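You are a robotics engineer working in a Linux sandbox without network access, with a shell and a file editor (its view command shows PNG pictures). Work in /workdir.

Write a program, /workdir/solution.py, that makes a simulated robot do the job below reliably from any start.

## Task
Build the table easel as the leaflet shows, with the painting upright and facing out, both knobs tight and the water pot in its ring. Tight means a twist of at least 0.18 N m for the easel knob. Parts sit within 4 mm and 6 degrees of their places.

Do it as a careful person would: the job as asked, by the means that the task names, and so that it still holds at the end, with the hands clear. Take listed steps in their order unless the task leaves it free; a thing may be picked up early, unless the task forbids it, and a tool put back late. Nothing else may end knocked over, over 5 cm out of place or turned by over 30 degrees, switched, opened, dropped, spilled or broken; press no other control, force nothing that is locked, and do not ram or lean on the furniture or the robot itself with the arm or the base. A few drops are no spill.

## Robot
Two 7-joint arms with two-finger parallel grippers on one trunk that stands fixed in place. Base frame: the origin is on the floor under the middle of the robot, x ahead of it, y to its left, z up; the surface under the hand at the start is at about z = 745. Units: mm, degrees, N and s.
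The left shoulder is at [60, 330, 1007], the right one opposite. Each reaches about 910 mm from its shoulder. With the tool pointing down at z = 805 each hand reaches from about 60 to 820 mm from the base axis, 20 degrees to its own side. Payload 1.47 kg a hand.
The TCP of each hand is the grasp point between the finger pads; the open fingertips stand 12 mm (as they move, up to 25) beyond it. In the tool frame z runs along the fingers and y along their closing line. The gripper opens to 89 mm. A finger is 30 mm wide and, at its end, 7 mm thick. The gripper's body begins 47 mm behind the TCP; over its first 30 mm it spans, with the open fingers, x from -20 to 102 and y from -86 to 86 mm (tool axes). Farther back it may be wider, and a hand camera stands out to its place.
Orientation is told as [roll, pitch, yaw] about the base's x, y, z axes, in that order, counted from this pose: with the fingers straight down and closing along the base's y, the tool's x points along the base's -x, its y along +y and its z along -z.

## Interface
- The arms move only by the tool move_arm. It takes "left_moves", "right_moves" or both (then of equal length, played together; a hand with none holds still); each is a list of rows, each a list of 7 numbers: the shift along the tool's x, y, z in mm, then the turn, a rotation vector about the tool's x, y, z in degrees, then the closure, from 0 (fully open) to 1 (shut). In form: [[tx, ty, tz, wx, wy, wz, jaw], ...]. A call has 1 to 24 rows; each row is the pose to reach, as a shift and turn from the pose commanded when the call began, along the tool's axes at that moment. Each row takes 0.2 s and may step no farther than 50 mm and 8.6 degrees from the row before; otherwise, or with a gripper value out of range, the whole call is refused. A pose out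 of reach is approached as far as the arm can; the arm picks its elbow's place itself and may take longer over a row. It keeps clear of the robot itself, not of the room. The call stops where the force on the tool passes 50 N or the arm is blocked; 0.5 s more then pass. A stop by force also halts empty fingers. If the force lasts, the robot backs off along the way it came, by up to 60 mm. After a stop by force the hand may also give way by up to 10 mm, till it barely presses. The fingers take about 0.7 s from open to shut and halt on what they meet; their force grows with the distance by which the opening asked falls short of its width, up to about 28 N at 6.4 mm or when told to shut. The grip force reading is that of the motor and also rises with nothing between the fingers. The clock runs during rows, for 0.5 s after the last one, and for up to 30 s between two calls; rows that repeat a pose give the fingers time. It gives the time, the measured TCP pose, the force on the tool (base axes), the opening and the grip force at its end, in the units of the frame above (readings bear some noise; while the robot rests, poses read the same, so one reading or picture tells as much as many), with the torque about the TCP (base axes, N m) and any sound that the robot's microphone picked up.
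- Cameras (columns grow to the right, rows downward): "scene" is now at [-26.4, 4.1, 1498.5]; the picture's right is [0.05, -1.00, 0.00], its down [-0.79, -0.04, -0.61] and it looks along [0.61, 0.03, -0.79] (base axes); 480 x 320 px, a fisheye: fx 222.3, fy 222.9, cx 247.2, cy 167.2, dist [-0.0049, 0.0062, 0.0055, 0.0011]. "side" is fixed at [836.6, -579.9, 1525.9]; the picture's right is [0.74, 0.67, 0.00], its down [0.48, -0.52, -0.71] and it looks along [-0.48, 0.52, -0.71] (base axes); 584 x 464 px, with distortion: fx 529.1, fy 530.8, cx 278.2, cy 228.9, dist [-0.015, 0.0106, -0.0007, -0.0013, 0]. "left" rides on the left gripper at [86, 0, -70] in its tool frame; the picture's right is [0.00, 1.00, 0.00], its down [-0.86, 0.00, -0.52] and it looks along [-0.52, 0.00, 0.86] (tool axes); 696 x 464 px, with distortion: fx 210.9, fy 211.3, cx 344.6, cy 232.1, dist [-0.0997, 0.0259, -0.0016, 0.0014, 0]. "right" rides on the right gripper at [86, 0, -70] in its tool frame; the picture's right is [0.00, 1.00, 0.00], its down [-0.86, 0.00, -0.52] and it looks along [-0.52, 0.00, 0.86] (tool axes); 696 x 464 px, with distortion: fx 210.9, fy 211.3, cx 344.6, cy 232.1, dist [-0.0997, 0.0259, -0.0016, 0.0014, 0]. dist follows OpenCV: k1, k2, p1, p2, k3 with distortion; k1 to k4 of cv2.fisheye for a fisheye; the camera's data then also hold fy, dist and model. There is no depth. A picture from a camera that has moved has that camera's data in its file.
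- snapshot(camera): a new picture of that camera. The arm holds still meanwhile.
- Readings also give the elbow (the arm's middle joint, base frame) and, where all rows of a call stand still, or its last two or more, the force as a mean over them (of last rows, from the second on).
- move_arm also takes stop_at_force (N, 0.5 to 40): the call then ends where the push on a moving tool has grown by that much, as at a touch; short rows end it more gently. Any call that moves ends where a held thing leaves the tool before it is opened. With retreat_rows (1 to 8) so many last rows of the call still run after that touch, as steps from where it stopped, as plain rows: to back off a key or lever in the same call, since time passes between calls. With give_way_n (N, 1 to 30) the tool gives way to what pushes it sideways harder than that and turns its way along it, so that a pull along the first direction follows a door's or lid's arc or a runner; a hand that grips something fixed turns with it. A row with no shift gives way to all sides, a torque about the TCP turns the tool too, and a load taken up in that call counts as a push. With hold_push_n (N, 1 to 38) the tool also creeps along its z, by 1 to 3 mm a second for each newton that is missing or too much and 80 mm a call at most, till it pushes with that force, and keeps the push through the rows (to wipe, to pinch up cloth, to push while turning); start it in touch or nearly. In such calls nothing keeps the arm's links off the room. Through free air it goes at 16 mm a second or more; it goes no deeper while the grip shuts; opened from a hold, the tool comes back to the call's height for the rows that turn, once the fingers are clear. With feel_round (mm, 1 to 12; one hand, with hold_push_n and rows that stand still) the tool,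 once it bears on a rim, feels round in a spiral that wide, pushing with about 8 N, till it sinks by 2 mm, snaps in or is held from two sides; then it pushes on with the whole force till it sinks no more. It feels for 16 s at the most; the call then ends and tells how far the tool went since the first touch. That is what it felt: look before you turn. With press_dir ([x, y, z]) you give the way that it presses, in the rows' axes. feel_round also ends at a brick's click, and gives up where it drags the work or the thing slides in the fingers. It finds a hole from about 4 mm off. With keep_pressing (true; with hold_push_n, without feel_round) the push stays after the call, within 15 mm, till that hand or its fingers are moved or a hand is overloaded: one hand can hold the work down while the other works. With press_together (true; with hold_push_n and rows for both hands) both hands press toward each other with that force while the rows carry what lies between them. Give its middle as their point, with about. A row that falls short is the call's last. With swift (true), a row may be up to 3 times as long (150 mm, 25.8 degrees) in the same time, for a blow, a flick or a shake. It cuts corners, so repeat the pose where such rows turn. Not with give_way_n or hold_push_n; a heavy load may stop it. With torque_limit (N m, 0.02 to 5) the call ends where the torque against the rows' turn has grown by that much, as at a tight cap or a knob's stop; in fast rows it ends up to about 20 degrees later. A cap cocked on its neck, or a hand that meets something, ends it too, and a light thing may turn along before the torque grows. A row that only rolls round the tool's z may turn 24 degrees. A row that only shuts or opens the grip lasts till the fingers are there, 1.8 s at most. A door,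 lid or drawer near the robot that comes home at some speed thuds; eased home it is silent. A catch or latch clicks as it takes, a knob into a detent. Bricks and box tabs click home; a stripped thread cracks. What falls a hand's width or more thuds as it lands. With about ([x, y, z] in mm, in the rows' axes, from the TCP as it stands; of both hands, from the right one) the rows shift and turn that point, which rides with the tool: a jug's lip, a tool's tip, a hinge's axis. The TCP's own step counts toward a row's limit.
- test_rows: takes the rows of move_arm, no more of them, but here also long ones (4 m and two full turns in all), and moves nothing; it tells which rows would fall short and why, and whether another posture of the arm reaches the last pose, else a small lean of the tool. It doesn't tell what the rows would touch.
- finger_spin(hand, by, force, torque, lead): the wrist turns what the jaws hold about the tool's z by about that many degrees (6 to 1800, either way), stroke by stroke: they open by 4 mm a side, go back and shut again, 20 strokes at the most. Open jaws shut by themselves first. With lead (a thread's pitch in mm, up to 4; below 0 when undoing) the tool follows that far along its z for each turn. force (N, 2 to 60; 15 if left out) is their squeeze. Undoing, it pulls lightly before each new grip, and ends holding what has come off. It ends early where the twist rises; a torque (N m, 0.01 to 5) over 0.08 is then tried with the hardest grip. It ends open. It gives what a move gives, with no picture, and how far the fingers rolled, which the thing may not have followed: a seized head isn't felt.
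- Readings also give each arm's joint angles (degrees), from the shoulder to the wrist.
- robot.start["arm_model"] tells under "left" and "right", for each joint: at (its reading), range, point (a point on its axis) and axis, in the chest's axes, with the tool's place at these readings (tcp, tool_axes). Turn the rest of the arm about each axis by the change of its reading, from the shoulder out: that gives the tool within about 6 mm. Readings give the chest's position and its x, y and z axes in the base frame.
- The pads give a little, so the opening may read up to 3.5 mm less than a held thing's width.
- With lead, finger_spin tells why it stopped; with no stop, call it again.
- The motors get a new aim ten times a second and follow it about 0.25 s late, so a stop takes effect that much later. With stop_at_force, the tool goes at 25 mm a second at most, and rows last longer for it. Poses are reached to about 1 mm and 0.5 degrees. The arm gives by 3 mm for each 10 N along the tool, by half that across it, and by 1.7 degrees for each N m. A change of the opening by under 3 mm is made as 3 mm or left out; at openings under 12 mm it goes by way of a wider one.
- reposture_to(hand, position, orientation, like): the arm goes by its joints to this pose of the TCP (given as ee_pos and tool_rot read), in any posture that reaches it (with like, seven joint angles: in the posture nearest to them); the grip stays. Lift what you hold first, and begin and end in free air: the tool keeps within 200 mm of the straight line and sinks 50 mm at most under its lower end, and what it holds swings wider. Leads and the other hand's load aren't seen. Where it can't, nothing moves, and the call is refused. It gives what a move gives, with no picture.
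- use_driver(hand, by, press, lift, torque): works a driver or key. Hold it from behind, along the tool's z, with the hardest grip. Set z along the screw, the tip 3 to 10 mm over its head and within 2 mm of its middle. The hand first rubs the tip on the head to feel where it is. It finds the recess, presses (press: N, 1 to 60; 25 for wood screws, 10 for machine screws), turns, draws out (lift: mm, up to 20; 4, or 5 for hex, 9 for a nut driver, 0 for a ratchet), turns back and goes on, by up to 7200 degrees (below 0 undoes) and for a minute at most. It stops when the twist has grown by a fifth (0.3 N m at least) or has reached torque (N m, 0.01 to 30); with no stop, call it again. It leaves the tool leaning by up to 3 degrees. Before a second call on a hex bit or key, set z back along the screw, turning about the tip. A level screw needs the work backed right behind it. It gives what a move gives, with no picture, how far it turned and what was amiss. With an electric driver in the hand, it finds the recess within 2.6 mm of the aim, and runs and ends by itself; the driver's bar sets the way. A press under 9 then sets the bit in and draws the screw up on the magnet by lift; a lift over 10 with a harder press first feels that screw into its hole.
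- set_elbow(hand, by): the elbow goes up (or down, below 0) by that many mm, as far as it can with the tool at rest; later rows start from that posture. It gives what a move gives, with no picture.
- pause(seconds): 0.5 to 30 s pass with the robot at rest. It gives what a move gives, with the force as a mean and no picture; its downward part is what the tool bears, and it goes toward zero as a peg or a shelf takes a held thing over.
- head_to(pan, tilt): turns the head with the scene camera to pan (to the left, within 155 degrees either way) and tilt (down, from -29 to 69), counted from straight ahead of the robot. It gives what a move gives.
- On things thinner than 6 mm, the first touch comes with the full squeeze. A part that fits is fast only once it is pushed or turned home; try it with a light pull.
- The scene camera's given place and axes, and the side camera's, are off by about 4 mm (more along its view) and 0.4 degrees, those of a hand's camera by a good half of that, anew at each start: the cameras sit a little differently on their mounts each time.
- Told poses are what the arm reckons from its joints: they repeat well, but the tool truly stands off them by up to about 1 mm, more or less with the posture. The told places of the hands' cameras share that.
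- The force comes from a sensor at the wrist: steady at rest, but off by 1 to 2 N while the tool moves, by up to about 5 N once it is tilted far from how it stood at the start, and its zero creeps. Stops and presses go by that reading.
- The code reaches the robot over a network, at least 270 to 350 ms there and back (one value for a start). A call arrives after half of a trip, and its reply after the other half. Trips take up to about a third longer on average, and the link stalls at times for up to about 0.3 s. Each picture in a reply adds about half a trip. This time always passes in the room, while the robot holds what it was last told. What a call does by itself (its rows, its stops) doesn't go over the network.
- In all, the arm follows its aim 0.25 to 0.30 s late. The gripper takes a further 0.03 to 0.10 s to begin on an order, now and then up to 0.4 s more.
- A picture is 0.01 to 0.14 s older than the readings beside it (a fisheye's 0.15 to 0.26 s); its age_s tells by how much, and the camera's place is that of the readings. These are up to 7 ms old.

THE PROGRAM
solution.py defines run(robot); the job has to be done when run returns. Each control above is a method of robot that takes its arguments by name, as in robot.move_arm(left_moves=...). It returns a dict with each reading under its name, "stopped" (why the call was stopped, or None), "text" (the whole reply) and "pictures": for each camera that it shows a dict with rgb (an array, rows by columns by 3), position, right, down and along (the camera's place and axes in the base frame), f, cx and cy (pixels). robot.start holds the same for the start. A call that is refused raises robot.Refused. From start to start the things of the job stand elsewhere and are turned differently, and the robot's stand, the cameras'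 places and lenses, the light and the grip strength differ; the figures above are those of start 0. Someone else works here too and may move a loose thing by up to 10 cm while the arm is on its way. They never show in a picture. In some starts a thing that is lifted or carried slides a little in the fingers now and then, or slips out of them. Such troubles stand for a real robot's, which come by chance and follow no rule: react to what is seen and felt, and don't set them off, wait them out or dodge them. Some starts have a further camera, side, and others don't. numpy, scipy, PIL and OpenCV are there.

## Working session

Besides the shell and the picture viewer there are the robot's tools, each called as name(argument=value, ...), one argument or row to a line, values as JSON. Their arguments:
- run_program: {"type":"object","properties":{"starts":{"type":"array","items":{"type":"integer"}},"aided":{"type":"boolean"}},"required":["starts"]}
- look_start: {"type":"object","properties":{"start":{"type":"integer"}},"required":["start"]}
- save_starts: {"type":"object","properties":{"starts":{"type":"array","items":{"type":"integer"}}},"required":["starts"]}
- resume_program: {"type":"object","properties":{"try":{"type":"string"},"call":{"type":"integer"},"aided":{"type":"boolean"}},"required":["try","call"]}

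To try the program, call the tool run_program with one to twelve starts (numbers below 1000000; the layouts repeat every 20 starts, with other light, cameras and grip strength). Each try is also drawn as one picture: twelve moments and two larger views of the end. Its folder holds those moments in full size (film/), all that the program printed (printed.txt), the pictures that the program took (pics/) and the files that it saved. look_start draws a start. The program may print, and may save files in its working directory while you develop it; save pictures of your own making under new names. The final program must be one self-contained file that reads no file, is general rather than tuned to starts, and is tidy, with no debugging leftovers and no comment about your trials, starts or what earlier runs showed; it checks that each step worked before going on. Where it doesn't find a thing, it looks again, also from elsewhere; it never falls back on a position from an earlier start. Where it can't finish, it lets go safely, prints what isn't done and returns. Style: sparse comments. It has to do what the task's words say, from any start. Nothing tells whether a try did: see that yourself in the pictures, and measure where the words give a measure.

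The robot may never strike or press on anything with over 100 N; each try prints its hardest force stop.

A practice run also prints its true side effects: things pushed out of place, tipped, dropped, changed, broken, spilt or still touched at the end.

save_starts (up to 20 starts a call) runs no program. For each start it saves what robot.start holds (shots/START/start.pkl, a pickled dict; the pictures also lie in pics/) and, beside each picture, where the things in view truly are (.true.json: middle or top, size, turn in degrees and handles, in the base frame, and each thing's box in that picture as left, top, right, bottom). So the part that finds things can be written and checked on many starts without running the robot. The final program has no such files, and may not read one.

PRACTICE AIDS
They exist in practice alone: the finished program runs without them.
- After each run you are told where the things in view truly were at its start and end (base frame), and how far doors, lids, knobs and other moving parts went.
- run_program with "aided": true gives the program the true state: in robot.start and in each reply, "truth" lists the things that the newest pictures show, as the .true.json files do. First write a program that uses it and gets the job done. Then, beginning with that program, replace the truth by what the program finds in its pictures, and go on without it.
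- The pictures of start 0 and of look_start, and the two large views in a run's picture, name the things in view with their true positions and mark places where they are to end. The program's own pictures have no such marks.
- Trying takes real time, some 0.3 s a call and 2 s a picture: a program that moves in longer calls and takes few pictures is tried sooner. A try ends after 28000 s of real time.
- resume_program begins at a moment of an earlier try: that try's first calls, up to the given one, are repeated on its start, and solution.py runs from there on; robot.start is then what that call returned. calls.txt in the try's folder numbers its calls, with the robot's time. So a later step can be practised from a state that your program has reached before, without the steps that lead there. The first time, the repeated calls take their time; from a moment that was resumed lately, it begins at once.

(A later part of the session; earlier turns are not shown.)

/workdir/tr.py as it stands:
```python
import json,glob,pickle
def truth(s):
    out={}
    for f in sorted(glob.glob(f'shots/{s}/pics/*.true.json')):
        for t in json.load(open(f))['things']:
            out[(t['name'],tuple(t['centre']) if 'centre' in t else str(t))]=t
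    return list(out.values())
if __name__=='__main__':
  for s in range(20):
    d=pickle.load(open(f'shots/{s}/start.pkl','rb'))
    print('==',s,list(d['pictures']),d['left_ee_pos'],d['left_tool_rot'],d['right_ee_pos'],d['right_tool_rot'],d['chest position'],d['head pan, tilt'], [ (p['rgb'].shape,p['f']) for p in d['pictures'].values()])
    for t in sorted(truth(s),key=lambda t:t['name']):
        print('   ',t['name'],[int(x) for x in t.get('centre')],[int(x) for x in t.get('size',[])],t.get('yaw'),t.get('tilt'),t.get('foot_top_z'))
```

```bash
cd /workdir; python3 tr.py | tail -n +191
```

```text
    clamp bar [528, -287, 766] [150, 53, 35] -65.0 8 [740.0, 793.0]
    easel base [509, 68, 759] [142, 178, 28] -78.0 0 [745.0, 773.0]
    easel fittings board [510, -160, 758] [240, 300, 26] -90.0 0 [745.0, 771.0]
    easel knob [370, -234, 765] [28, 28, 25] 177.0 0 [753.0, 778.0]
    easel knob [425, -240, 765] [28, 28, 25] -90.0 0 [753.0, 778.0]
    easel parts board [510, 320, 761] [240, 300, 32] -90.0 0 [745.0, 777.0]
    easel upright [625, 390, 872] [15, 15, 238] -90.0 0 [753.0, 991.0]
    easel upright [625, 320, 872] [15, 15, 238] -90.0 0 [753.0, 991.0]
    flower painting [620, -160, 813] [150, 15, 120] -90.0 0 [753.0, 873.0]
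    head rail [390, 320, 766] [150, 24, 10] -90.0 0 [761.0, 771.0]
    riser block [560, 470, 756] [32, 32, 22] -8.0 0 [745.0, 767.0]
    riser block [617, 243, 764] [32, 32, 22] 1.0 0 [753.0, 775.0]
== 13 ['scene', 'right', 'left', 'side'] [396.7, 238.3, 1060.5] [0.0, 0.1, 0.1] [368.2, -135.0, 1111.1] [0.1, -0.1, 0.0] [-0.1, -0.0, 1007.2] [19.7, 43.7] [((320, 480, 3), 222.3), ((464, 696, 3), 210.9), ((464, 696, 3), 210.9), ((464, 584, 3), 636.7)]
    blue water pot [364, -101, 771] [34, 34, 36] -89.0 0 [753.0, 789.0]
    canvas ledge [408, 351, 765] [180, 56, 24] -79.0 0 [753.0, 777.0]
    clamp bar [440, -256, 770] [150, 53, 35] -127.0 12 [742.0, 798.0]
    easel base [494, 88, 759] [142, 178, 28] -101.0 0 [745.0, 773.0]
    easel fittings board [450, -169, 758] [240, 300, 26] -89.0 0 [745.0, 771.0]
    easel knob [640, -187, 757] [28, 28, 25] 43.0 0 [745.0, 770.0]
    easel knob [331, -258, 765] [28, 28, 25] -75.0 0 [753.0, 778.0]
    easel leaflet [780, 165, 878] [420, 193, 265] -101.0 0 [745.0, 1010.0]
    easel parts board [446, 358, 761] [240, 300, 32] -79.0 0 [745.0, 777.0]
    easel upright [544, 449, 872] [15, 15, 238] -79.0 0 [753.0, 991.0]
    easel upright [558, 381, 872] [15, 15, 238] -79.0 0 [753.0, 991.0]
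    flower painting [560, -166, 813] [150, 15, 120] -89.0 0 [753.0, 873.0]
    head rail [328, 334, 766] [150, 24, 10] -79.0 0 [761.0, 771.0]
    riser block [367, 480, 761] [32, 32, 22] -150.0 14 [745.0, 776.0]
    riser block [518, 314, 764] [32, 32, 22] 63.0 0 [753.0, 775.0]
== 14 ['scene', 'right', 'left', 'side'] [413.2, 207.6, 1044.3] [0.1, -0.1, 0.0] [369.9, -130.2, 1094.3] [0.0, 0.0, 0.0] [0.1, -0.1, 1007.2] [4.3, 53.8] [((320, 480, 3), 222.3), ((464, 696, 3), 210.9), ((464, 696, 3), 210.9), ((464, 584, 3), 621.2)]
    blue water pot [327, -161, 771] [34, 34, 36] -146.0 0 [753.0, 789.0]
    canvas ledge [439, 271, 765] [180, 56, 24] -94.0 0 [753.0, 777.0]
    clamp bar [481, -210, 773] [150, 53, 35] -90.0 0 [756.0, 791.0]
    easel base [411, 32, 759] [142, 178, 28] -101.0 0 [745.0, 773.0]
    easel fittings board [460, -210, 758] [240, 300, 26] -90.0 0 [745.0, 771.0]
    easel knob [458, -359, 757] [28, 28, 25] -96.0 0 [745.0, 770.0]
    easel knob [290, -245, 757] [28, 28, 25] -41.0 0 [745.0, 770.0]
    easel parts board [460, 270, 761] [240, 300, 32] -90.0 0 [745.0, 777.0]
    easel upright [575, 340, 872] [15, 15, 238] -90.0 0 [753.0, 991.0]
    easel upright [575, 270, 872] [15, 15, 238] -90.0 0 [753.0, 991.0]
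    flower painting [570, -210, 813] [150, 15, 120] -90.0 0 [753.0, 873.0]
    head rail [340, 270, 766] [150, 24, 10] -90.0 0 [761.0, 771.0]
    riser block [514, 417, 756] [32, 32, 22] 102.0 0 [745.0, 767.0]
    riser block [552, 222, 764] [32, 32, 22] -98.0 0 [753.0, 775.0]
== 15 ['scene', 'right', 'left', 'side'] [381.9, 84.5, 1128.0] [0.2, -0.1, -0.1] [337.4, -198.4, 1132.6] [-0.1, -0.1, 0.2] [0.1, 0.0, 1007.0] [5.9, 58.7] [((320, 480, 3), 222.3), ((464, 696, 3), 210.9), ((464, 696, 3), 210.9), ((464, 584, 3), 518.5)]
    blue water pot [333, -197, 771] [34, 34, 36] -36.0 0 [753.0, 789.0]
    canvas ledge [418, 254, 765] [180, 56, 24] -96.0 0 [753.0, 777.0]
    clamp bar [481, -260, 773] [150, 53, 35] -90.0 0 [756.0, 791.0]
    easel base [492, -13, 759] [142, 178, 28] 73.0 0 [745.0, 773.0]
    easel fittings board [460, -260, 758] [240, 300, 26] -90.0 0 [745.0, 771.0]
    easel knob [375, -423, 757] [28, 28, 25] -113.0 0 [745.0, 770.0]
    easel knob [460, -404, 757] [28, 28, 25] 60.0 0 [745.0, 770.0]
    easel parts board [456, 251, 761] [240, 300, 32] -96.0 0 [745.0, 777.0]
    easel upright [578, 308, 872] [15, 15, 238] -96.0 0 [753.0, 991.0]
    easel upright [571, 239, 872] [15, 15, 238] -96.0 0 [753.0, 991.0]
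    flower painting [570, -260, 813] [150, 15, 120] -90.0 0 [753.0, 873.0]
    head rail [337, 263, 766] [150, 24, 10] -96.0 0 [761.0, 771.0]
    riser block [487, 342, 764] [32, 32, 22] -176.0 0 [753.0, 775.0]
    riser block [532, 165, 764] [32, 32, 22] 28.0 0 [753.0, 775.0]
== 16 ['scene', 'right', 'left', 'side'] [383.5, 80.8, 1130.5] [0.0, 0.0, 0.1] [366.1, -283.4, 1096.7] [0.0, 0.0, 0.1] [0.1, 0.1, 1007.0] [10.2, 49.6] [((320, 480, 3), 222.3), ((464, 696, 3), 210.9), ((464, 696, 3), 210.9), ((464, 584, 3), 418.8)]
    blue water pot [326, -237, 771] [34, 34, 36] 24.0 0 [753.0, 789.0]
    canvas ledge [422, 170, 765] [180, 56, 24] -90.0 0 [753.0, 777.0]
    clamp bar [481, -310, 773] [150, 53, 35] -90.0 0 [756.0, 791.0]
    easel base [460, -89, 759] [142, 178, 28] -92.0 0 [745.0, 773.0]
    easel fittings board [460, -310, 758] [240, 300, 26] -90.0 0 [745.0, 771.0]
    easel knob [644, -346, 757] [28, 28, 25] -143.0 0 [745.0, 770.0]
    easel knob [460, -451, 759] [28, 28, 25] -159.0 86 [740.0, 777.0]
    easel parts board [460, 170, 761] [240, 300, 32] -90.0 0 [745.0, 777.0]
    easel upright [575, 240, 872] [15, 15, 238] -90.0 0 [753.0, 991.0]
    easel upright [575, 170, 872] [15, 15, 238] -90.0 0 [753.0, 991.0]
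    flower painting [570, -310, 813] [150, 15, 120] -90.0 0 [753.0, 873.0]
    head rail [340, 170, 766] [150, 24, 10] -90.0 0 [761.0, 771.0]
    riser block [528, 334, 756] [32, 32, 22] 38.0 0 [745.0, 767.0]
    riser block [484, 108, 764] [32, 32, 22] -5.0 0 [753.0, 775.0]
== 17 ['scene', 'right', 'left', 'side'] [383.6, 79.8, 1121.0] [0.1, 0.0, 0.1] [398.6, -235.3, 1042.9] [-0.1, -0.1, 0.1] [0.0, 0.0, 1006.9] [4.3, 57.9] [((320, 480, 3), 222.3), ((464, 696, 3), 210.9), ((464, 696, 3), 210.9), ((464, 584, 3), 452.4)]
    blue water pot [325, -223, 771] [34, 34, 36] -67.0 0 [753.0, 789.0]
    canvas ledge [435, 235, 765] [180, 56, 24] 117.0 0 [753.0, 777.0]
    clamp bar [482, -302, 773] [150, 53, 35] 76.0 2 [753.0, 794.0]
    easel base [488, -26, 759] [142, 178, 28] 78.0 0 [745.0, 773.0]
    easel fittings board [460, -260, 758] [240, 300, 26] -90.0 0 [745.0, 771.0]
    easel knob [385, -425, 757] [28, 28, 25] 89.0 0 [745.0, 770.0]
    easel knob [639, -308, 757] [28, 28, 25] -13.0 0 [745.0, 770.0]
    easel parts board [474, 243, 761] [240, 300, 32] -73.0 0 [745.0, 777.0]
    easel upright [564, 343, 872] [15, 15, 238] -73.0 0 [753.0, 991.0]
    easel upright [584, 276, 872] [15, 15, 238] -73.0 0 [753.0, 991.0]
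    flower painting [570, -260, 813] [150, 15, 120] -90.0 0 [753.0, 873.0]
    head rail [359, 209, 766] [150, 24, 10] -73.0 0 [761.0, 771.0]
    riser block [512, 285, 764] [32, 32, 22] -74.0 0 [753.0, 775.0]
    riser block [587, 195, 764] [32, 32, 22] -74.0 0 [753.0, 775.0]
== 18 ['scene', 'right', 'left', 'side'] [348.9, 177.6, 1114.0] [0.0, 0.0, 0.0] [406.8, -221.6, 1027.2] [0.0, -0.1, 0.0] [0.0, -0.0, 1007.1] [5.1, 53.1] [((320, 480, 3), 222.3), ((464, 696, 3), 210.9), ((464, 696, 3), 210.9), ((464, 584, 3), 448.3)]
    blue water pot [377, -168, 771] [34, 34, 36] -75.0 0 [753.0, 789.0]
    canvas ledge [351, 274, 765] [180, 56, 24] -83.0 0 [753.0, 777.0]
    clamp bar [434, -241, 773] [150, 53, 35] -99.0 0 [756.0, 791.0]
    easel base [423, 39, 759] [142, 178, 28] -87.0 0 [745.0, 773.0]
    easel fittings board [413, -238, 758] [240, 300, 26] -99.0 0 [745.0, 771.0]
    easel knob [263, -244, 765] [28, 28, 25] 68.0 0 [753.0, 778.0]
    easel knob [256, -302, 765] [28, 28, 25] 41.0 0 [753.0, 778.0]
    easel leaflet [733, 13, 878] [420, 193, 265] -90.0 0 [745.0, 1010.0]
    easel parts board [389, 279, 761] [240, 300, 32] -83.0 0 [745.0, 777.0]
    easel upright [495, 362, 872] [15, 15, 238] -83.0 0 [753.0, 991.0]
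    easel upright [503, 292, 872] [15, 15, 238] -83.0 0 [753.0, 991.0]
    flower painting [522, -255, 813] [150, 15, 120] -99.0 0 [753.0, 873.0]
    head rail [270, 265, 766] [150, 24, 10] -83.0 0 [761.0, 771.0]
    riser block [417, 395, 764] [32, 32, 22] -6.0 0 [753.0, 775.0]
    riser block [519, 222, 764] [32, 32, 22] 176.0 0 [753.0, 775.0]
    yellow t-shirt [555, -536, 773] [] None None None
== 19 ['scene', 'right', 'left', 'side'] [423.7, 184.7, 1063.7] [-0.1, 0.0, 0.0] [409.5, -215.6, 1032.1] [0.0, -0.1, 0.0] [-0.0, 0.0, 1007.1] [-12.8, 61.4] [((320, 480, 3), 222.3), ((464, 696, 3), 210.9), ((464, 696, 3), 210.9), ((464, 584, 3), 496.1)]
    blue water pot [305, -161, 771] [34, 34, 36] -68.0 0 [753.0, 789.0]
    canvas ledge [363, 367, 765] [180, 56, 24] 104.0 0 [753.0, 777.0]
    clamp bar [426, -274, 772] [150, 53, 35] -98.0 2 [752.0, 793.0]
    easel base [407, 51, 759] [142, 178, 28] 89.0 0 [745.0, 773.0]
    easel fittings board [410, -210, 758] [240, 300, 26] -90.0 0 [745.0, 771.0]
    easel knob [274, -372, 757] [28, 28, 25] -73.0 0 [745.0, 770.0]
    easel knob [581, -238, 757] [28, 28, 25] -55.0 0 [745.0, 770.0]
    easel leaflet [754, 91, 878] [420, 193, 265] -83.0 0 [745.0, 1010.0]
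    easel parts board [410, 270, 761] [240, 300, 32] -90.0 0 [745.0, 777.0]
    easel upright [525, 340, 872] [15, 15, 238] -90.0 0 [753.0, 991.0]
    easel upright [525, 270, 872] [15, 15, 238] -90.0 0 [753.0, 991.0]
    flower painting [520, -210, 813] [150, 15, 120] -90.0 0 [753.0, 873.0]
    head rail [290, 270, 766] [150, 24, 10] -90.0 0 [761.0, 771.0]
    riser block [516, 431, 756] [32, 32, 22] 101.0 0 [745.0, 767.0]
    riser block [527, 194, 764] [32, 32, 22] 86.0 0 [753.0, 775.0]
    yellow t-shirt [555, -536, 773] [] None None None
```

```bash
cd /workdir; ls; python3 -c "
from PIL import Image
ims=[Image.open(f'shots/{s}/pics/000_scene.png') for s in range(20)]
W=Image.new('RGB',(480*4,320*5))
for i,m in enumerate(ims): W.paste(m,((i%4)*480,(i//4)*320))
W.save('pics/all_scene.png')
ims=[Image.open(f'shots/{s}/pics/000_side.png') for s in range(20)]
W=Image.new('RGB',(584*4,464*3))
for i,m in enumerate(ims[:12]): W.paste(m,((i%4)*584,(i//4)*464))
W.save('pics/all_side.png')
"
```

```text
pics
shots
start0
tr.py
```

View /workdir/pics/all_scene.png

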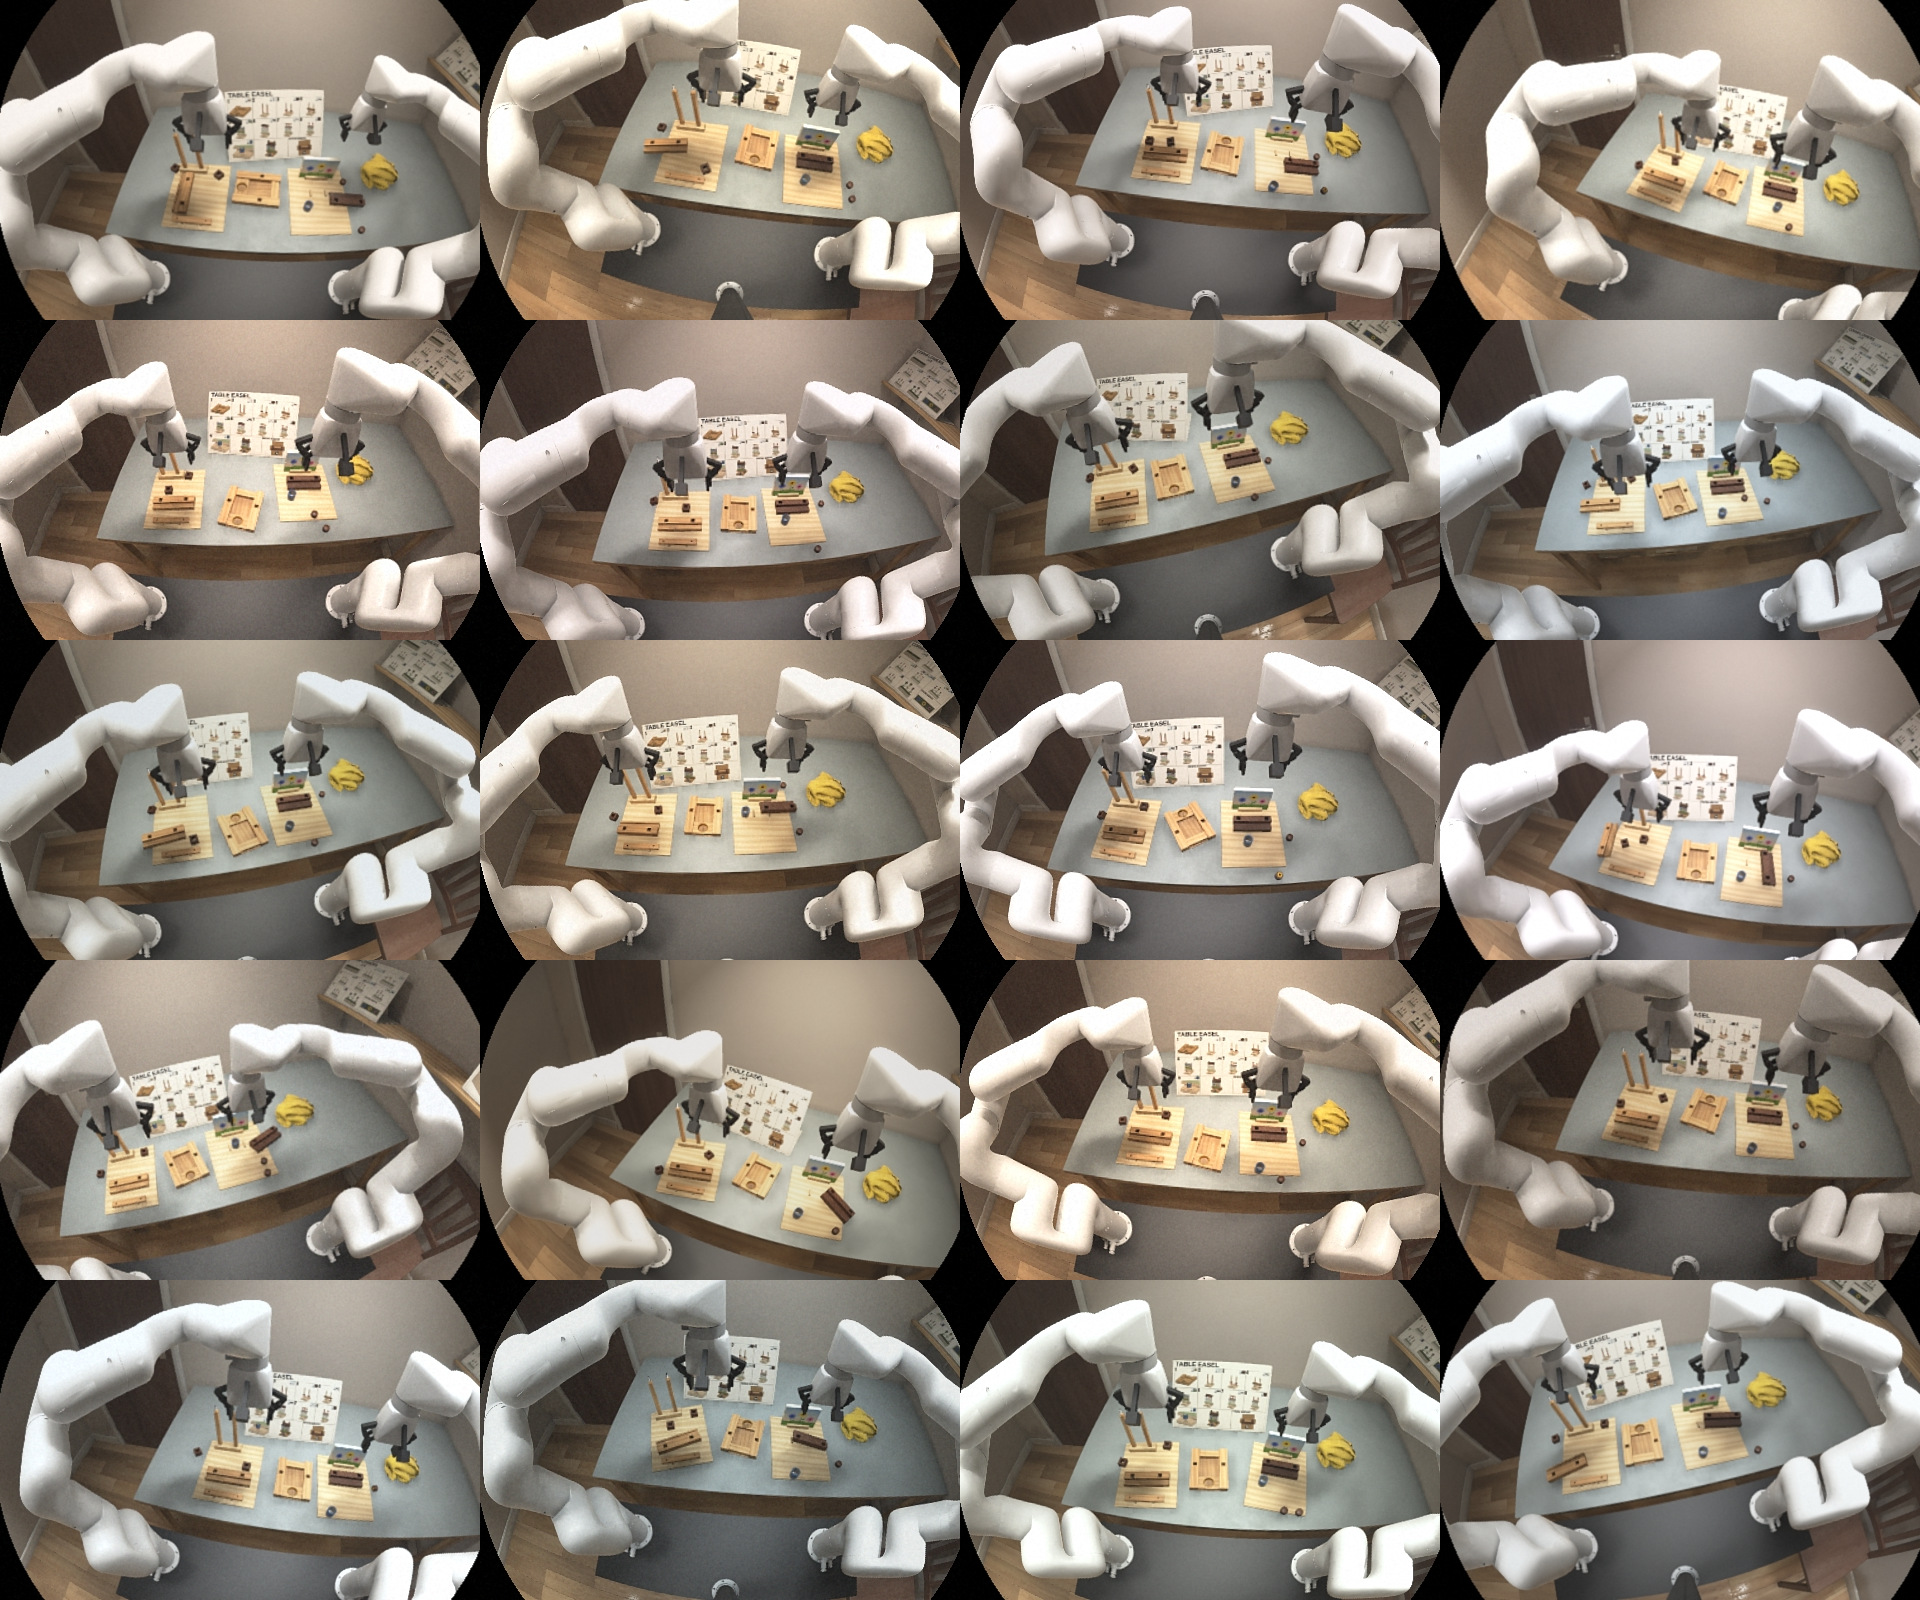

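View /workdir/pics/all_side.png

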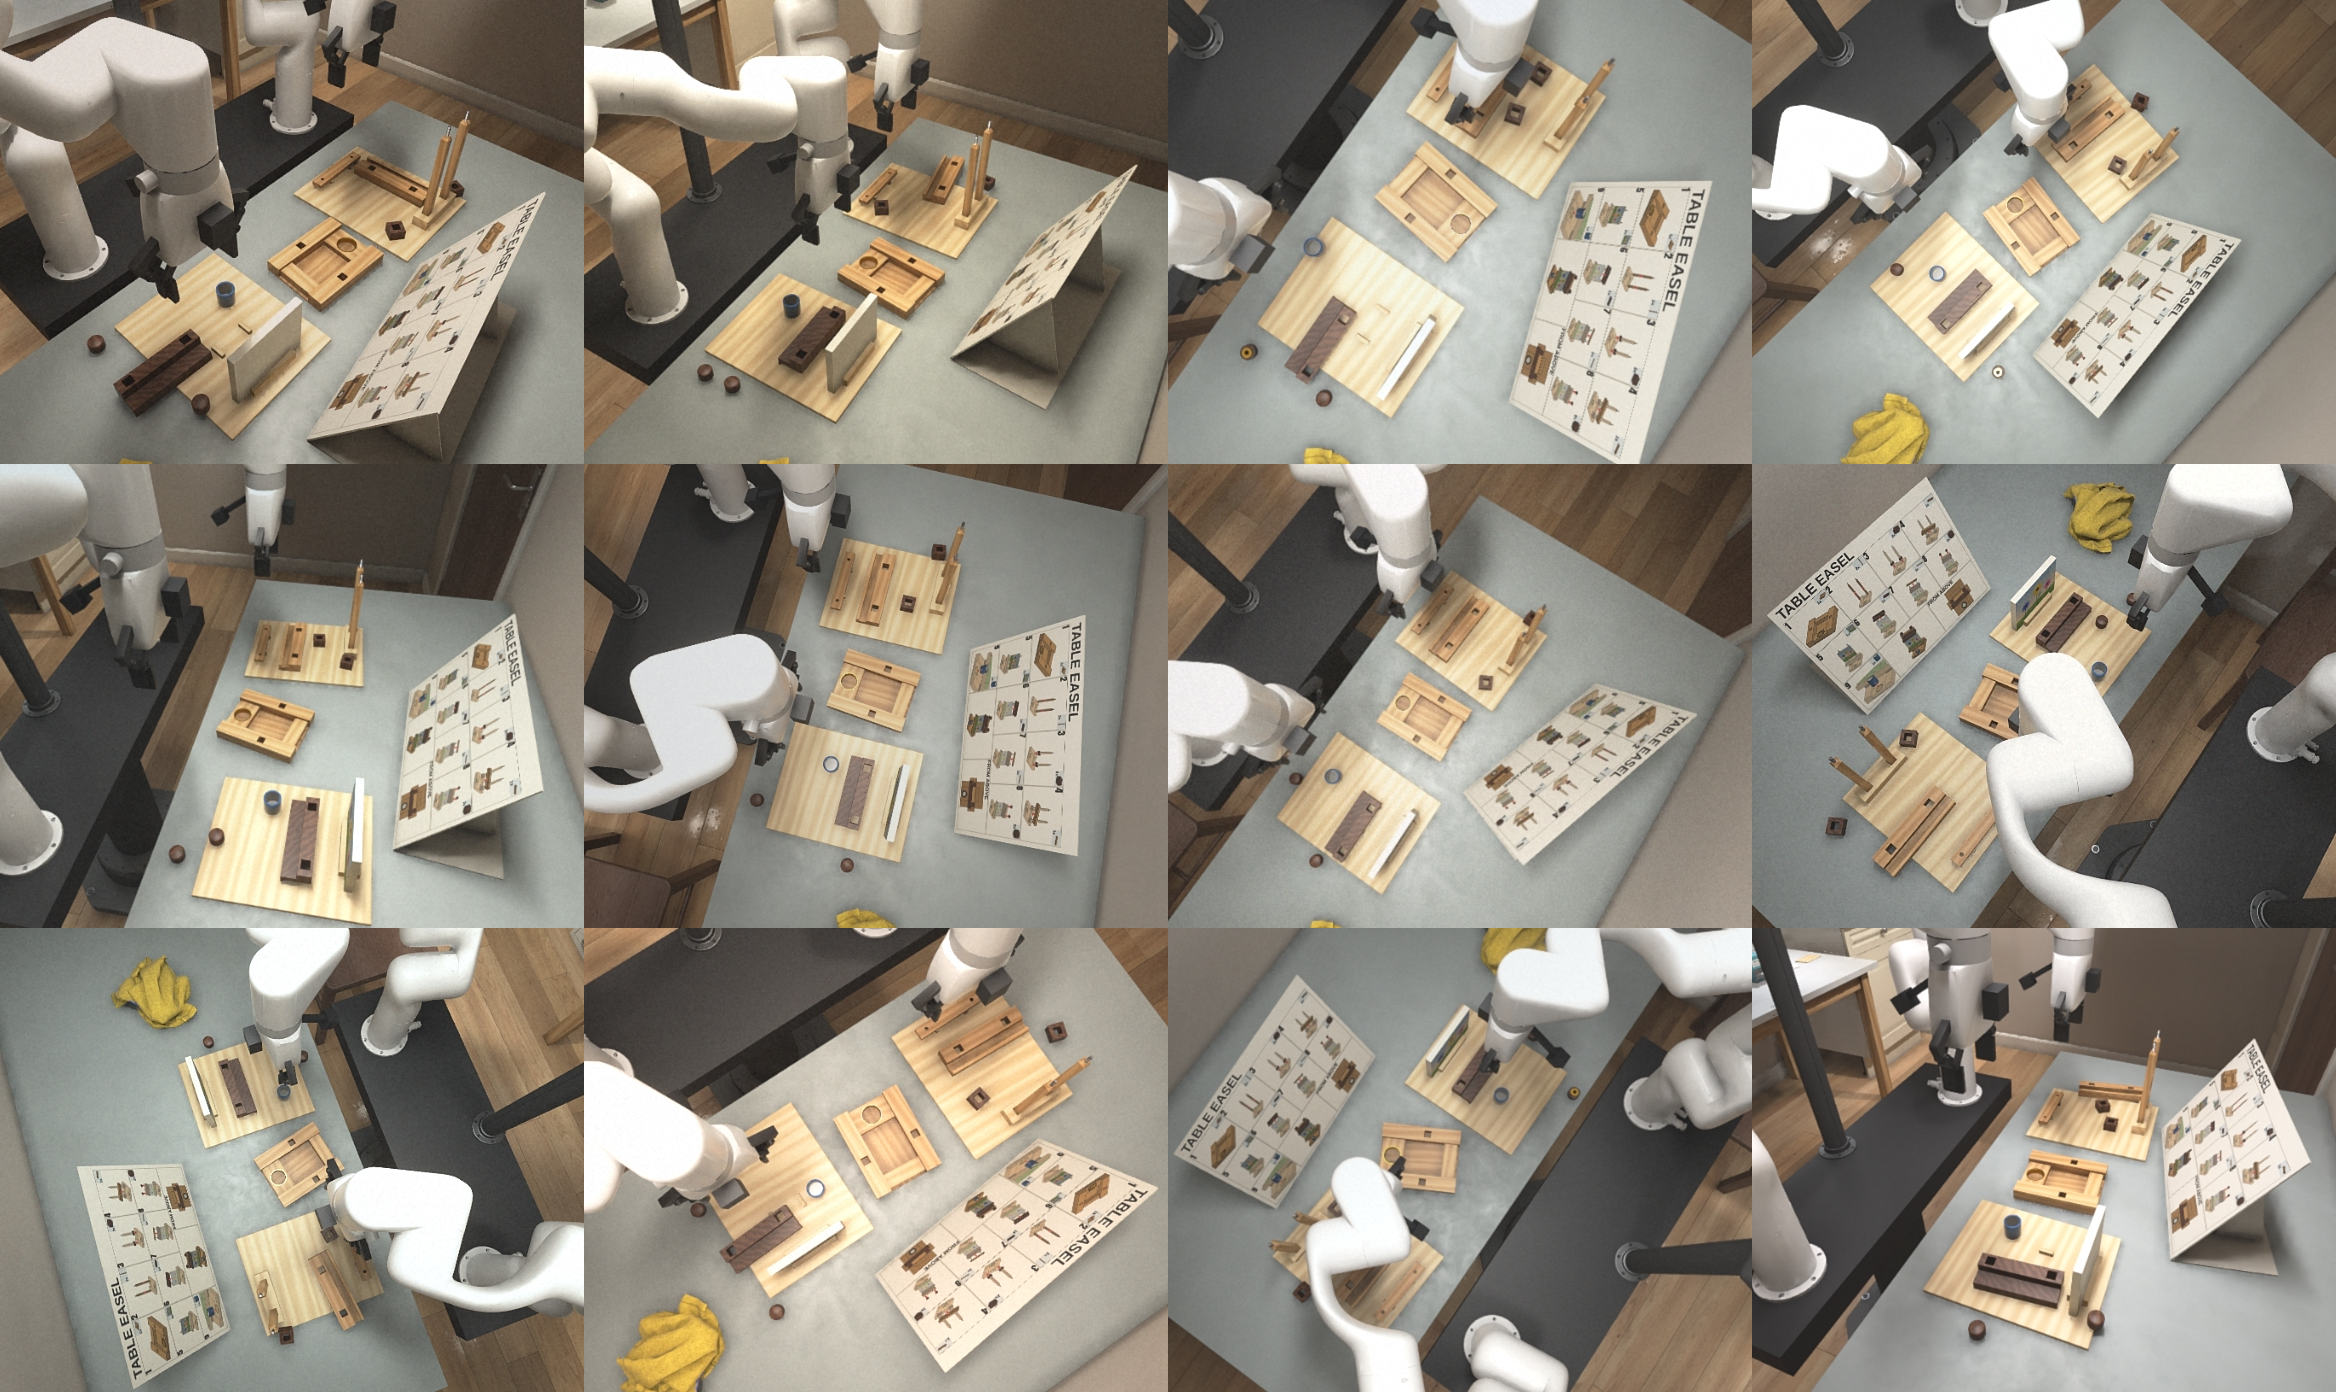

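```bash
cd /workdir; mkdir -p dev; cat > dev/lib0.py <<'E'
import numpy as np, cv2, pickle
from scipy.spatial.transform import Rotation as Rot
R0=np.diag([-1.,1.,-1.])
def Rz(a): return Rot.from_euler('z',a,degrees=True).as_matrix()
def Ry(a): return Rot.from_euler('y',a,degrees=True).as_matrix()
def Rx(a): return Rot.from_euler('x',a,degrees=True).as_matrix()
def rpy(r): return Rot.from_euler('xyz',r,degrees=True).as_matrix()@R0
def down(yaw=0,pitch=0): return Rz(yaw)@Ry(pitch)@R0
CAMP=np.array([86.,0,-70]); CAMA=np.array([-0.519,0,0.8548])
class B:
    def __init__(s,robot):
        s.r=robot; s.last=robot.start; s.jaw={'left':0.,'right':0.}; s.n=0
    def pose(s,h):
        return np.array(s.last[h+'_ee_pos'],float), rpy(s.last[h+'_tool_rot'])
    def rows(s,h,pts,step=45,rstep=8):
        p0,Ra=s.pose(h); rows=[]; p,R=p0,Ra
        for q,Q in pts:
            q=np.array(q,float)
            w=Rot.from_matrix(R.T@Q).as_rotvec()
            n=max(1,int(np.ceil(max(np.linalg.norm(q-p)/step,np.degrees(np.linalg.norm(w))/rstep))))
            for i in range(1,n+1):
                rows.append((p+(q-p)*i/n,R@Rot.from_rotvec(w*i/n).as_matrix()))
            p,R=q,Q
        return rows
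    def rel(s,h,rows):
        p0,Ra=s.pose(h)
        return [list(map(float,[*(Ra.T@(p-p0)),*Rot.from_matrix(Ra.T@R).as_rotvec(degrees=True),s.jaw[h]])) for p,R in rows]
    def go(s,h,*pts,step=45,rstep=8,jaw=None,**kw):
        if jaw is not None: s.jaw[h]=jaw
        rows=s.rows(h,pts,step,rstep)
        for i in range(0,len(rows),20):
            s.last=s.r.move_arm(**{h+'_moves':s.rel(h,rows[i:i+20])},**kw)
            if s.last['stopped']: print('STOP',s.last['stopped']); break
        l=s.last
        print(f"t={l['t']} {h} want {np.round(pts[-1][0],1)} got {l[h+'_ee_pos']} {l[h+'_tool_rot']} F {l[h+'_wrist_force']} M {l[h+'_moment']} w {l[h+'_width']} g {l[h+'_grip_force']} q {l[h+'_joint angles']} pics {list(l.get('pictures',{}))}")
        return s.last
    def snap(s,c,name):
        r=s.r.snapshot(camera=c); p=dict(r['pictures'][c])
        p['state']={k:v for k,v in s.last.items() if k not in('pictures','text')}
        p['truth']=r.get('truth')
        pickle.dump(p,open(f'{name}.pkl','wb'))
        return r
    def look(s,h,target,dist,R):
        cam=np.array(target,float)-R@CAMA*dist
        return cam-R@CAMP,R
E
cat dev/lib0.py > solution.py; cat >> solution.py <<'E'
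def run(robot):
    b=B(robot)
    T={}
    for t in robot.start['truth']: T.setdefault(t['name'],[]).append(t)
    print(robot.start['truth'])
    L=T['easel leaflet'][0]; c=np.array(L['centre']); yaw=L['yaw']+90
    ux=Rz(yaw)@[1,0,0]; uy=Rz(yaw)@[0,1,0]
    foot=c-ux*96.5; foot[2]=745
    up=ux*0.469+np.array([0,0,.883])
    h='left'
    b.go('right',([400,-400,1100],down()))
    print(b.last['text'])
    k=0
    for v in (205,90):
        for u in ((150,50,-50,-150) if v>100 else (-150,-50,50,150)):
            b.go(h,b.look(h,foot+up*v+uy*u,165,down(yaw-10,-24)))
            r=b.snap(h,f'leaf{k}'); k+=1
    print(r['text'], r.keys())
    b.go(h,([400,50,1050],down()))
    bc=np.array(T['easel base'][0]['centre'])
    for i,(y,pt,d) in enumerate([(0,31,200),(0,0,200),(-90,31,200),(-90,0,200),(-45,0,200)]):
        b.go(h,b.look(h,bc,d,down(y,pt))); b.snap(h,f'base{i}')
    b.go(h,([350,100,1000],down()))
    bc=np.array(T['canvas ledge'][0]['centre'])
    for i,(y,pt,d) in enumerate([(0,31,170),(70,0,180),(-70,0,180)]):
        b.go(h,b.look(h,bc-[30,0,0],d,down(y,pt))); b.snap(h,f'ledge{i}')
    bc=np.array(T['head rail'][0]['centre'])
    for i,(y,pt,d) in enumerate([(0,31,150),(0,0,160)]):
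        b.go(h,b.look(h,bc,d,down(y,pt))); b.snap(h,f'head{i}')
    bc=np.array([525,255,790.])
    b.go(h,b.look(h,bc,200,down(0,-10))); b.snap(h,'up0')
    bc=np.array([525,255,960.])
    b.go(h,b.look(h,bc,190,down(0,-25))); b.snap(h,'up1')
    b.go(h,([350,300,1100],down()))
    h='right'
    bc=np.array(T['clamp bar'][0]['centre'])
    for i,(y,pt,d) in enumerate([(0,31,180),(0,0,180),(80,0,200)]):
        b.go(h,b.look(h,bc,d,down(y,pt))); b.snap(h,f'clamp{i}')
    b.go(h,([380,-300,950],down()))
    bc=np.array(T['flower painting'][0]['centre'])
    b.go(h,b.look(h,bc,220,down(0,-15))); b.snap(h,'paint0')
    b.go(h,([380,-300,1050],down()))
E
```

```text
(no output)
```

run_program(
  starts=[0],
  aided=true,
)

```text
start 0: the program ran to its end; ended at 77 s after 54 calls; force stops 0; side effects: none; picture: runs/002_start0/film.png
truly, at the start (base frame, mm): easel base middle [444.0, -14.0, 759.0], turned 176.0 degrees; easel upright middle [525.0, 290.0, 872.0], turned -90.0 degrees; riser block middle [524.0, 339.0, 764.0], turned -116.0 degrees; easel upright middle [525.0, 220.0, 872.0], turned -90.0 degrees; riser block middle [500.0, 145.0, 764.0], turned -39.0 degrees; canvas ledge middle [408.0, 277.0, 765.0], turned -180.0 degrees; flower painting middle [520.0, -260.0, 813.0], turned -90.0 degrees; clamp bar middle [403.0, -378.0, 767.0], turned 86.0 degrees; head rail middle [290.0, 221.0, 766.0], turned -90.0 degrees; blue water pot middle [367.0, -207.0, 771.0], turned 101.0 degrees; easel knob middle [489.0, -377.0, 765.0], turned -10.0 degrees; easel knob middle [272.0, -422.0, 757.0], turned -166.0 degrees; easel fittings board middle [410.0, -260.0, 758.0], turned -90.0 degrees; easel parts board middle [410.0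, 221.0, 761.0], turned -90.0 degrees; yellow t-shirt middle [555.0, -586.0, 773.0], its own corners (two of the hem, then the upper outer ends) [[492.0, -568.0, 747.0], [521.0, -655.0, 747.0], [551.0, -682.0, 746.0], [511.0, -504.0, 746.0]], the middle of its top edge [655.0, -607.0, 747.0], 20% lying open; easel leaflet middle [706.0, -83.0, 878.0], turned -82.0 degrees
truly, at the end (base frame, mm): easel base middle [444.0, -14.0, 759.0], turned 176.0 degrees; easel upright middle [533.0, 298.0, 872.0], turned -90.0 degrees; riser block middle [524.0, 340.0, 764.0], turned -116.0 degrees; easel upright middle [525.0, 221.0, 872.0], turned -90.0 degrees; riser block middle [500.0, 145.0, 764.0], turned -39.0 degrees; canvas ledge middle [408.0, 277.0, 765.0], turned -180.0 degrees; flower painting middle [520.0, -260.0, 813.0], turned -90.0 degrees; clamp bar middle [403.0, -378.0, 767.0], turned 86.0 degrees; head rail middle [290.0, 221.0, 766.0], turned -90.0 degrees; blue water pot middle [367.0, -207.0, 771.0], turned 101.0 degrees; easel knob middle [489.0, -377.0, 765.0], turned -10.0 degrees; easel knob middle [272.0, -422.0, 757.0], turned -166.0 degrees; easel fittings board middle [410.0, -260.0, 758.0], turned -90.0 degrees; easel parts board middle [410.0, 221.0, 761.0], turned -90.0 degrees; yellow t-shirt middle [555.0, -586.0, 773.0], its own corners (two of the hem, then the upper outer ends) [[492.0, -568.0, 747.0], [521.0, -655.0, 747.0], [551.0, -682.0, 746.0], [511.0, -504.0, 746.0]], the middle of its top edge [655.0, -607.0, 747.0], 20% lying open; easel leaflet middle [706.0, -83.0, 878.0], turned -82.0 degrees
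7, 849.5] [0.0, 0.0, 70.0] F [0.0, -0.1, 0.0] M [0.01, -0.01, 0.0] w 88.7 g 0.0 q [-83.2, 91.9, 107.8, 148.6, -75.6, 100.8, -43.6] pics []
t=50.2 left want [375.5 284.  848.9] got [375.7, 282.8, 849.9] [-0.2, -0.2, -63.7] F [0.2, 0.0, 0.0] M [0.0, 0.02, 0.0] w 88.7 g 0.0 q [-75.5, 117.8, 114.4, 148.2, -85.2, 125.8, -175.6] pics []
t=53.4 left want [327.  221.  811.7] got [327.2, 220.5, 810.6] [0.7, 30.8, 0.6] F [0.3, 0.0, 0.0] M [0.0, 0.04, 0.0] w 88.7 g 0.2 q [-64.8, 96.9, 96.6, 131.9, -60.8, 110.4, -105.0] pics []
t=55.7 left want [293.  221.  832.8] got [293.2, 221.4, 832.9] [-0.5, -0.1, 0.1] F [-0.1, 0.1, -0.3] M [-0.03, -0.01, -0.02] w 88.7 g 0.1 q [-80.8, 99.0, 107.8, 161.6, -75.9, 103.7, -98.9] pics []
t=58.3 left want [489.9 255.  886.3] got [490.6, 254.7, 886.2] [0.3, -9.5, -0.4] F [-0.1, -0.1, -0.3] M [0.02, -0.02, 0.0] w 88.7 g 0.0 q [-68.5, 92.7, 110.2, 132.8, -87.0, 102.7, -117.1] pics []
t=60.6 left want [ 474.5  255.  1038.4] got [473.0, 255.0, 1038.1] [-0.2, -25.2, 0.2] F [-0.1, -0.1, -0.2] M [0.01, -0.03, 0.0] w 88.7 g 0.0 q [-69.6, 85.7, 131.5, 134.2, -80.6, 105.9, -114.7] pics []
t=62.9 left want [ 350  300 1100] got [350.0, 300.1, 1100.4] [-0.3, -0.3, 0.0] F [-0.4, -0.1, -0.1] M [0.01, -0.05, 0.0] w 88.7 g 0.1 q [-72.7, 77.8, 142.5, 120.4, -46.2, 123.8, -112.2] pics []
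t=65.0 right want [ 439.8 -378.   842.7] got [440.7, -377.9, 843.0] [-0.2, 31.3, -0.3] F [0.5, 0.3, -0.4] M [-0.04, 0.08, 0.02] w 88.7 g 0.1 q [114.1, -43.6, -108.6, 112.1, -34.4, 90.0, -156.2] pics []
t=67.2 right want [ 395.6 -378.   850.9] got [395.5, -378.3, 850.5] [-0.1, -0.7, 0.5] F [0.3, -0.3, -0.6] M [0.04, 0.04, -0.01] w 88.7 g 0.0 q [62.7, -42.2, -71.1, 150.0, -49.2, 57.2, -151.4] pics []
t=70.0 right want [ 399.9 -395.5  868. ] got [398.3, -387.7, 860.1] [0.5, -0.3, 44.7] F [0.3, 0.2, -0.2] M [-0.03, 0.04, -0.02] w 88.7 g 0.0 q [90.7, -115.6, -63.7, 143.0, -85.3, 125.4, -175.5] pics []
t=72.6 right want [ 380 -300  950] got [378.8, -298.9, 949.5] [-0.4, 0.1, 0.1] F [0.4, 0.0, -0.3] M [0.01, 0.07, 0.0] w 88.7 g 0.1 q [98.8, -88.4, -55.9, 139.3, -61.9, 110.6, -116.4] pics []
t=74.1 right want [ 462.2 -260.   919.7] got [462.6, -259.8, 920.3] [-0.1, -14.8, 0.0] F [0.0, 0.0, -0.2] M [0.0, 0.0, -0.01] w 88.7 g 0.1 q [104.5, -88.8, -64.6, 140.3, -83.1, 99.0, -115.0] pics []
t=76.4 right want [ 380 -300 1050] got [379.0, -301.2, 1049.5] [0.1, -0.5, 0.0] F [0.3, -0.2, -0.6] M [0.02, 0.06, -0.02] w 88.7 g 0.0 q [103.6, -79.7, -45.0, 125.9, -52.0, 117.0, -116.8] pics []
```

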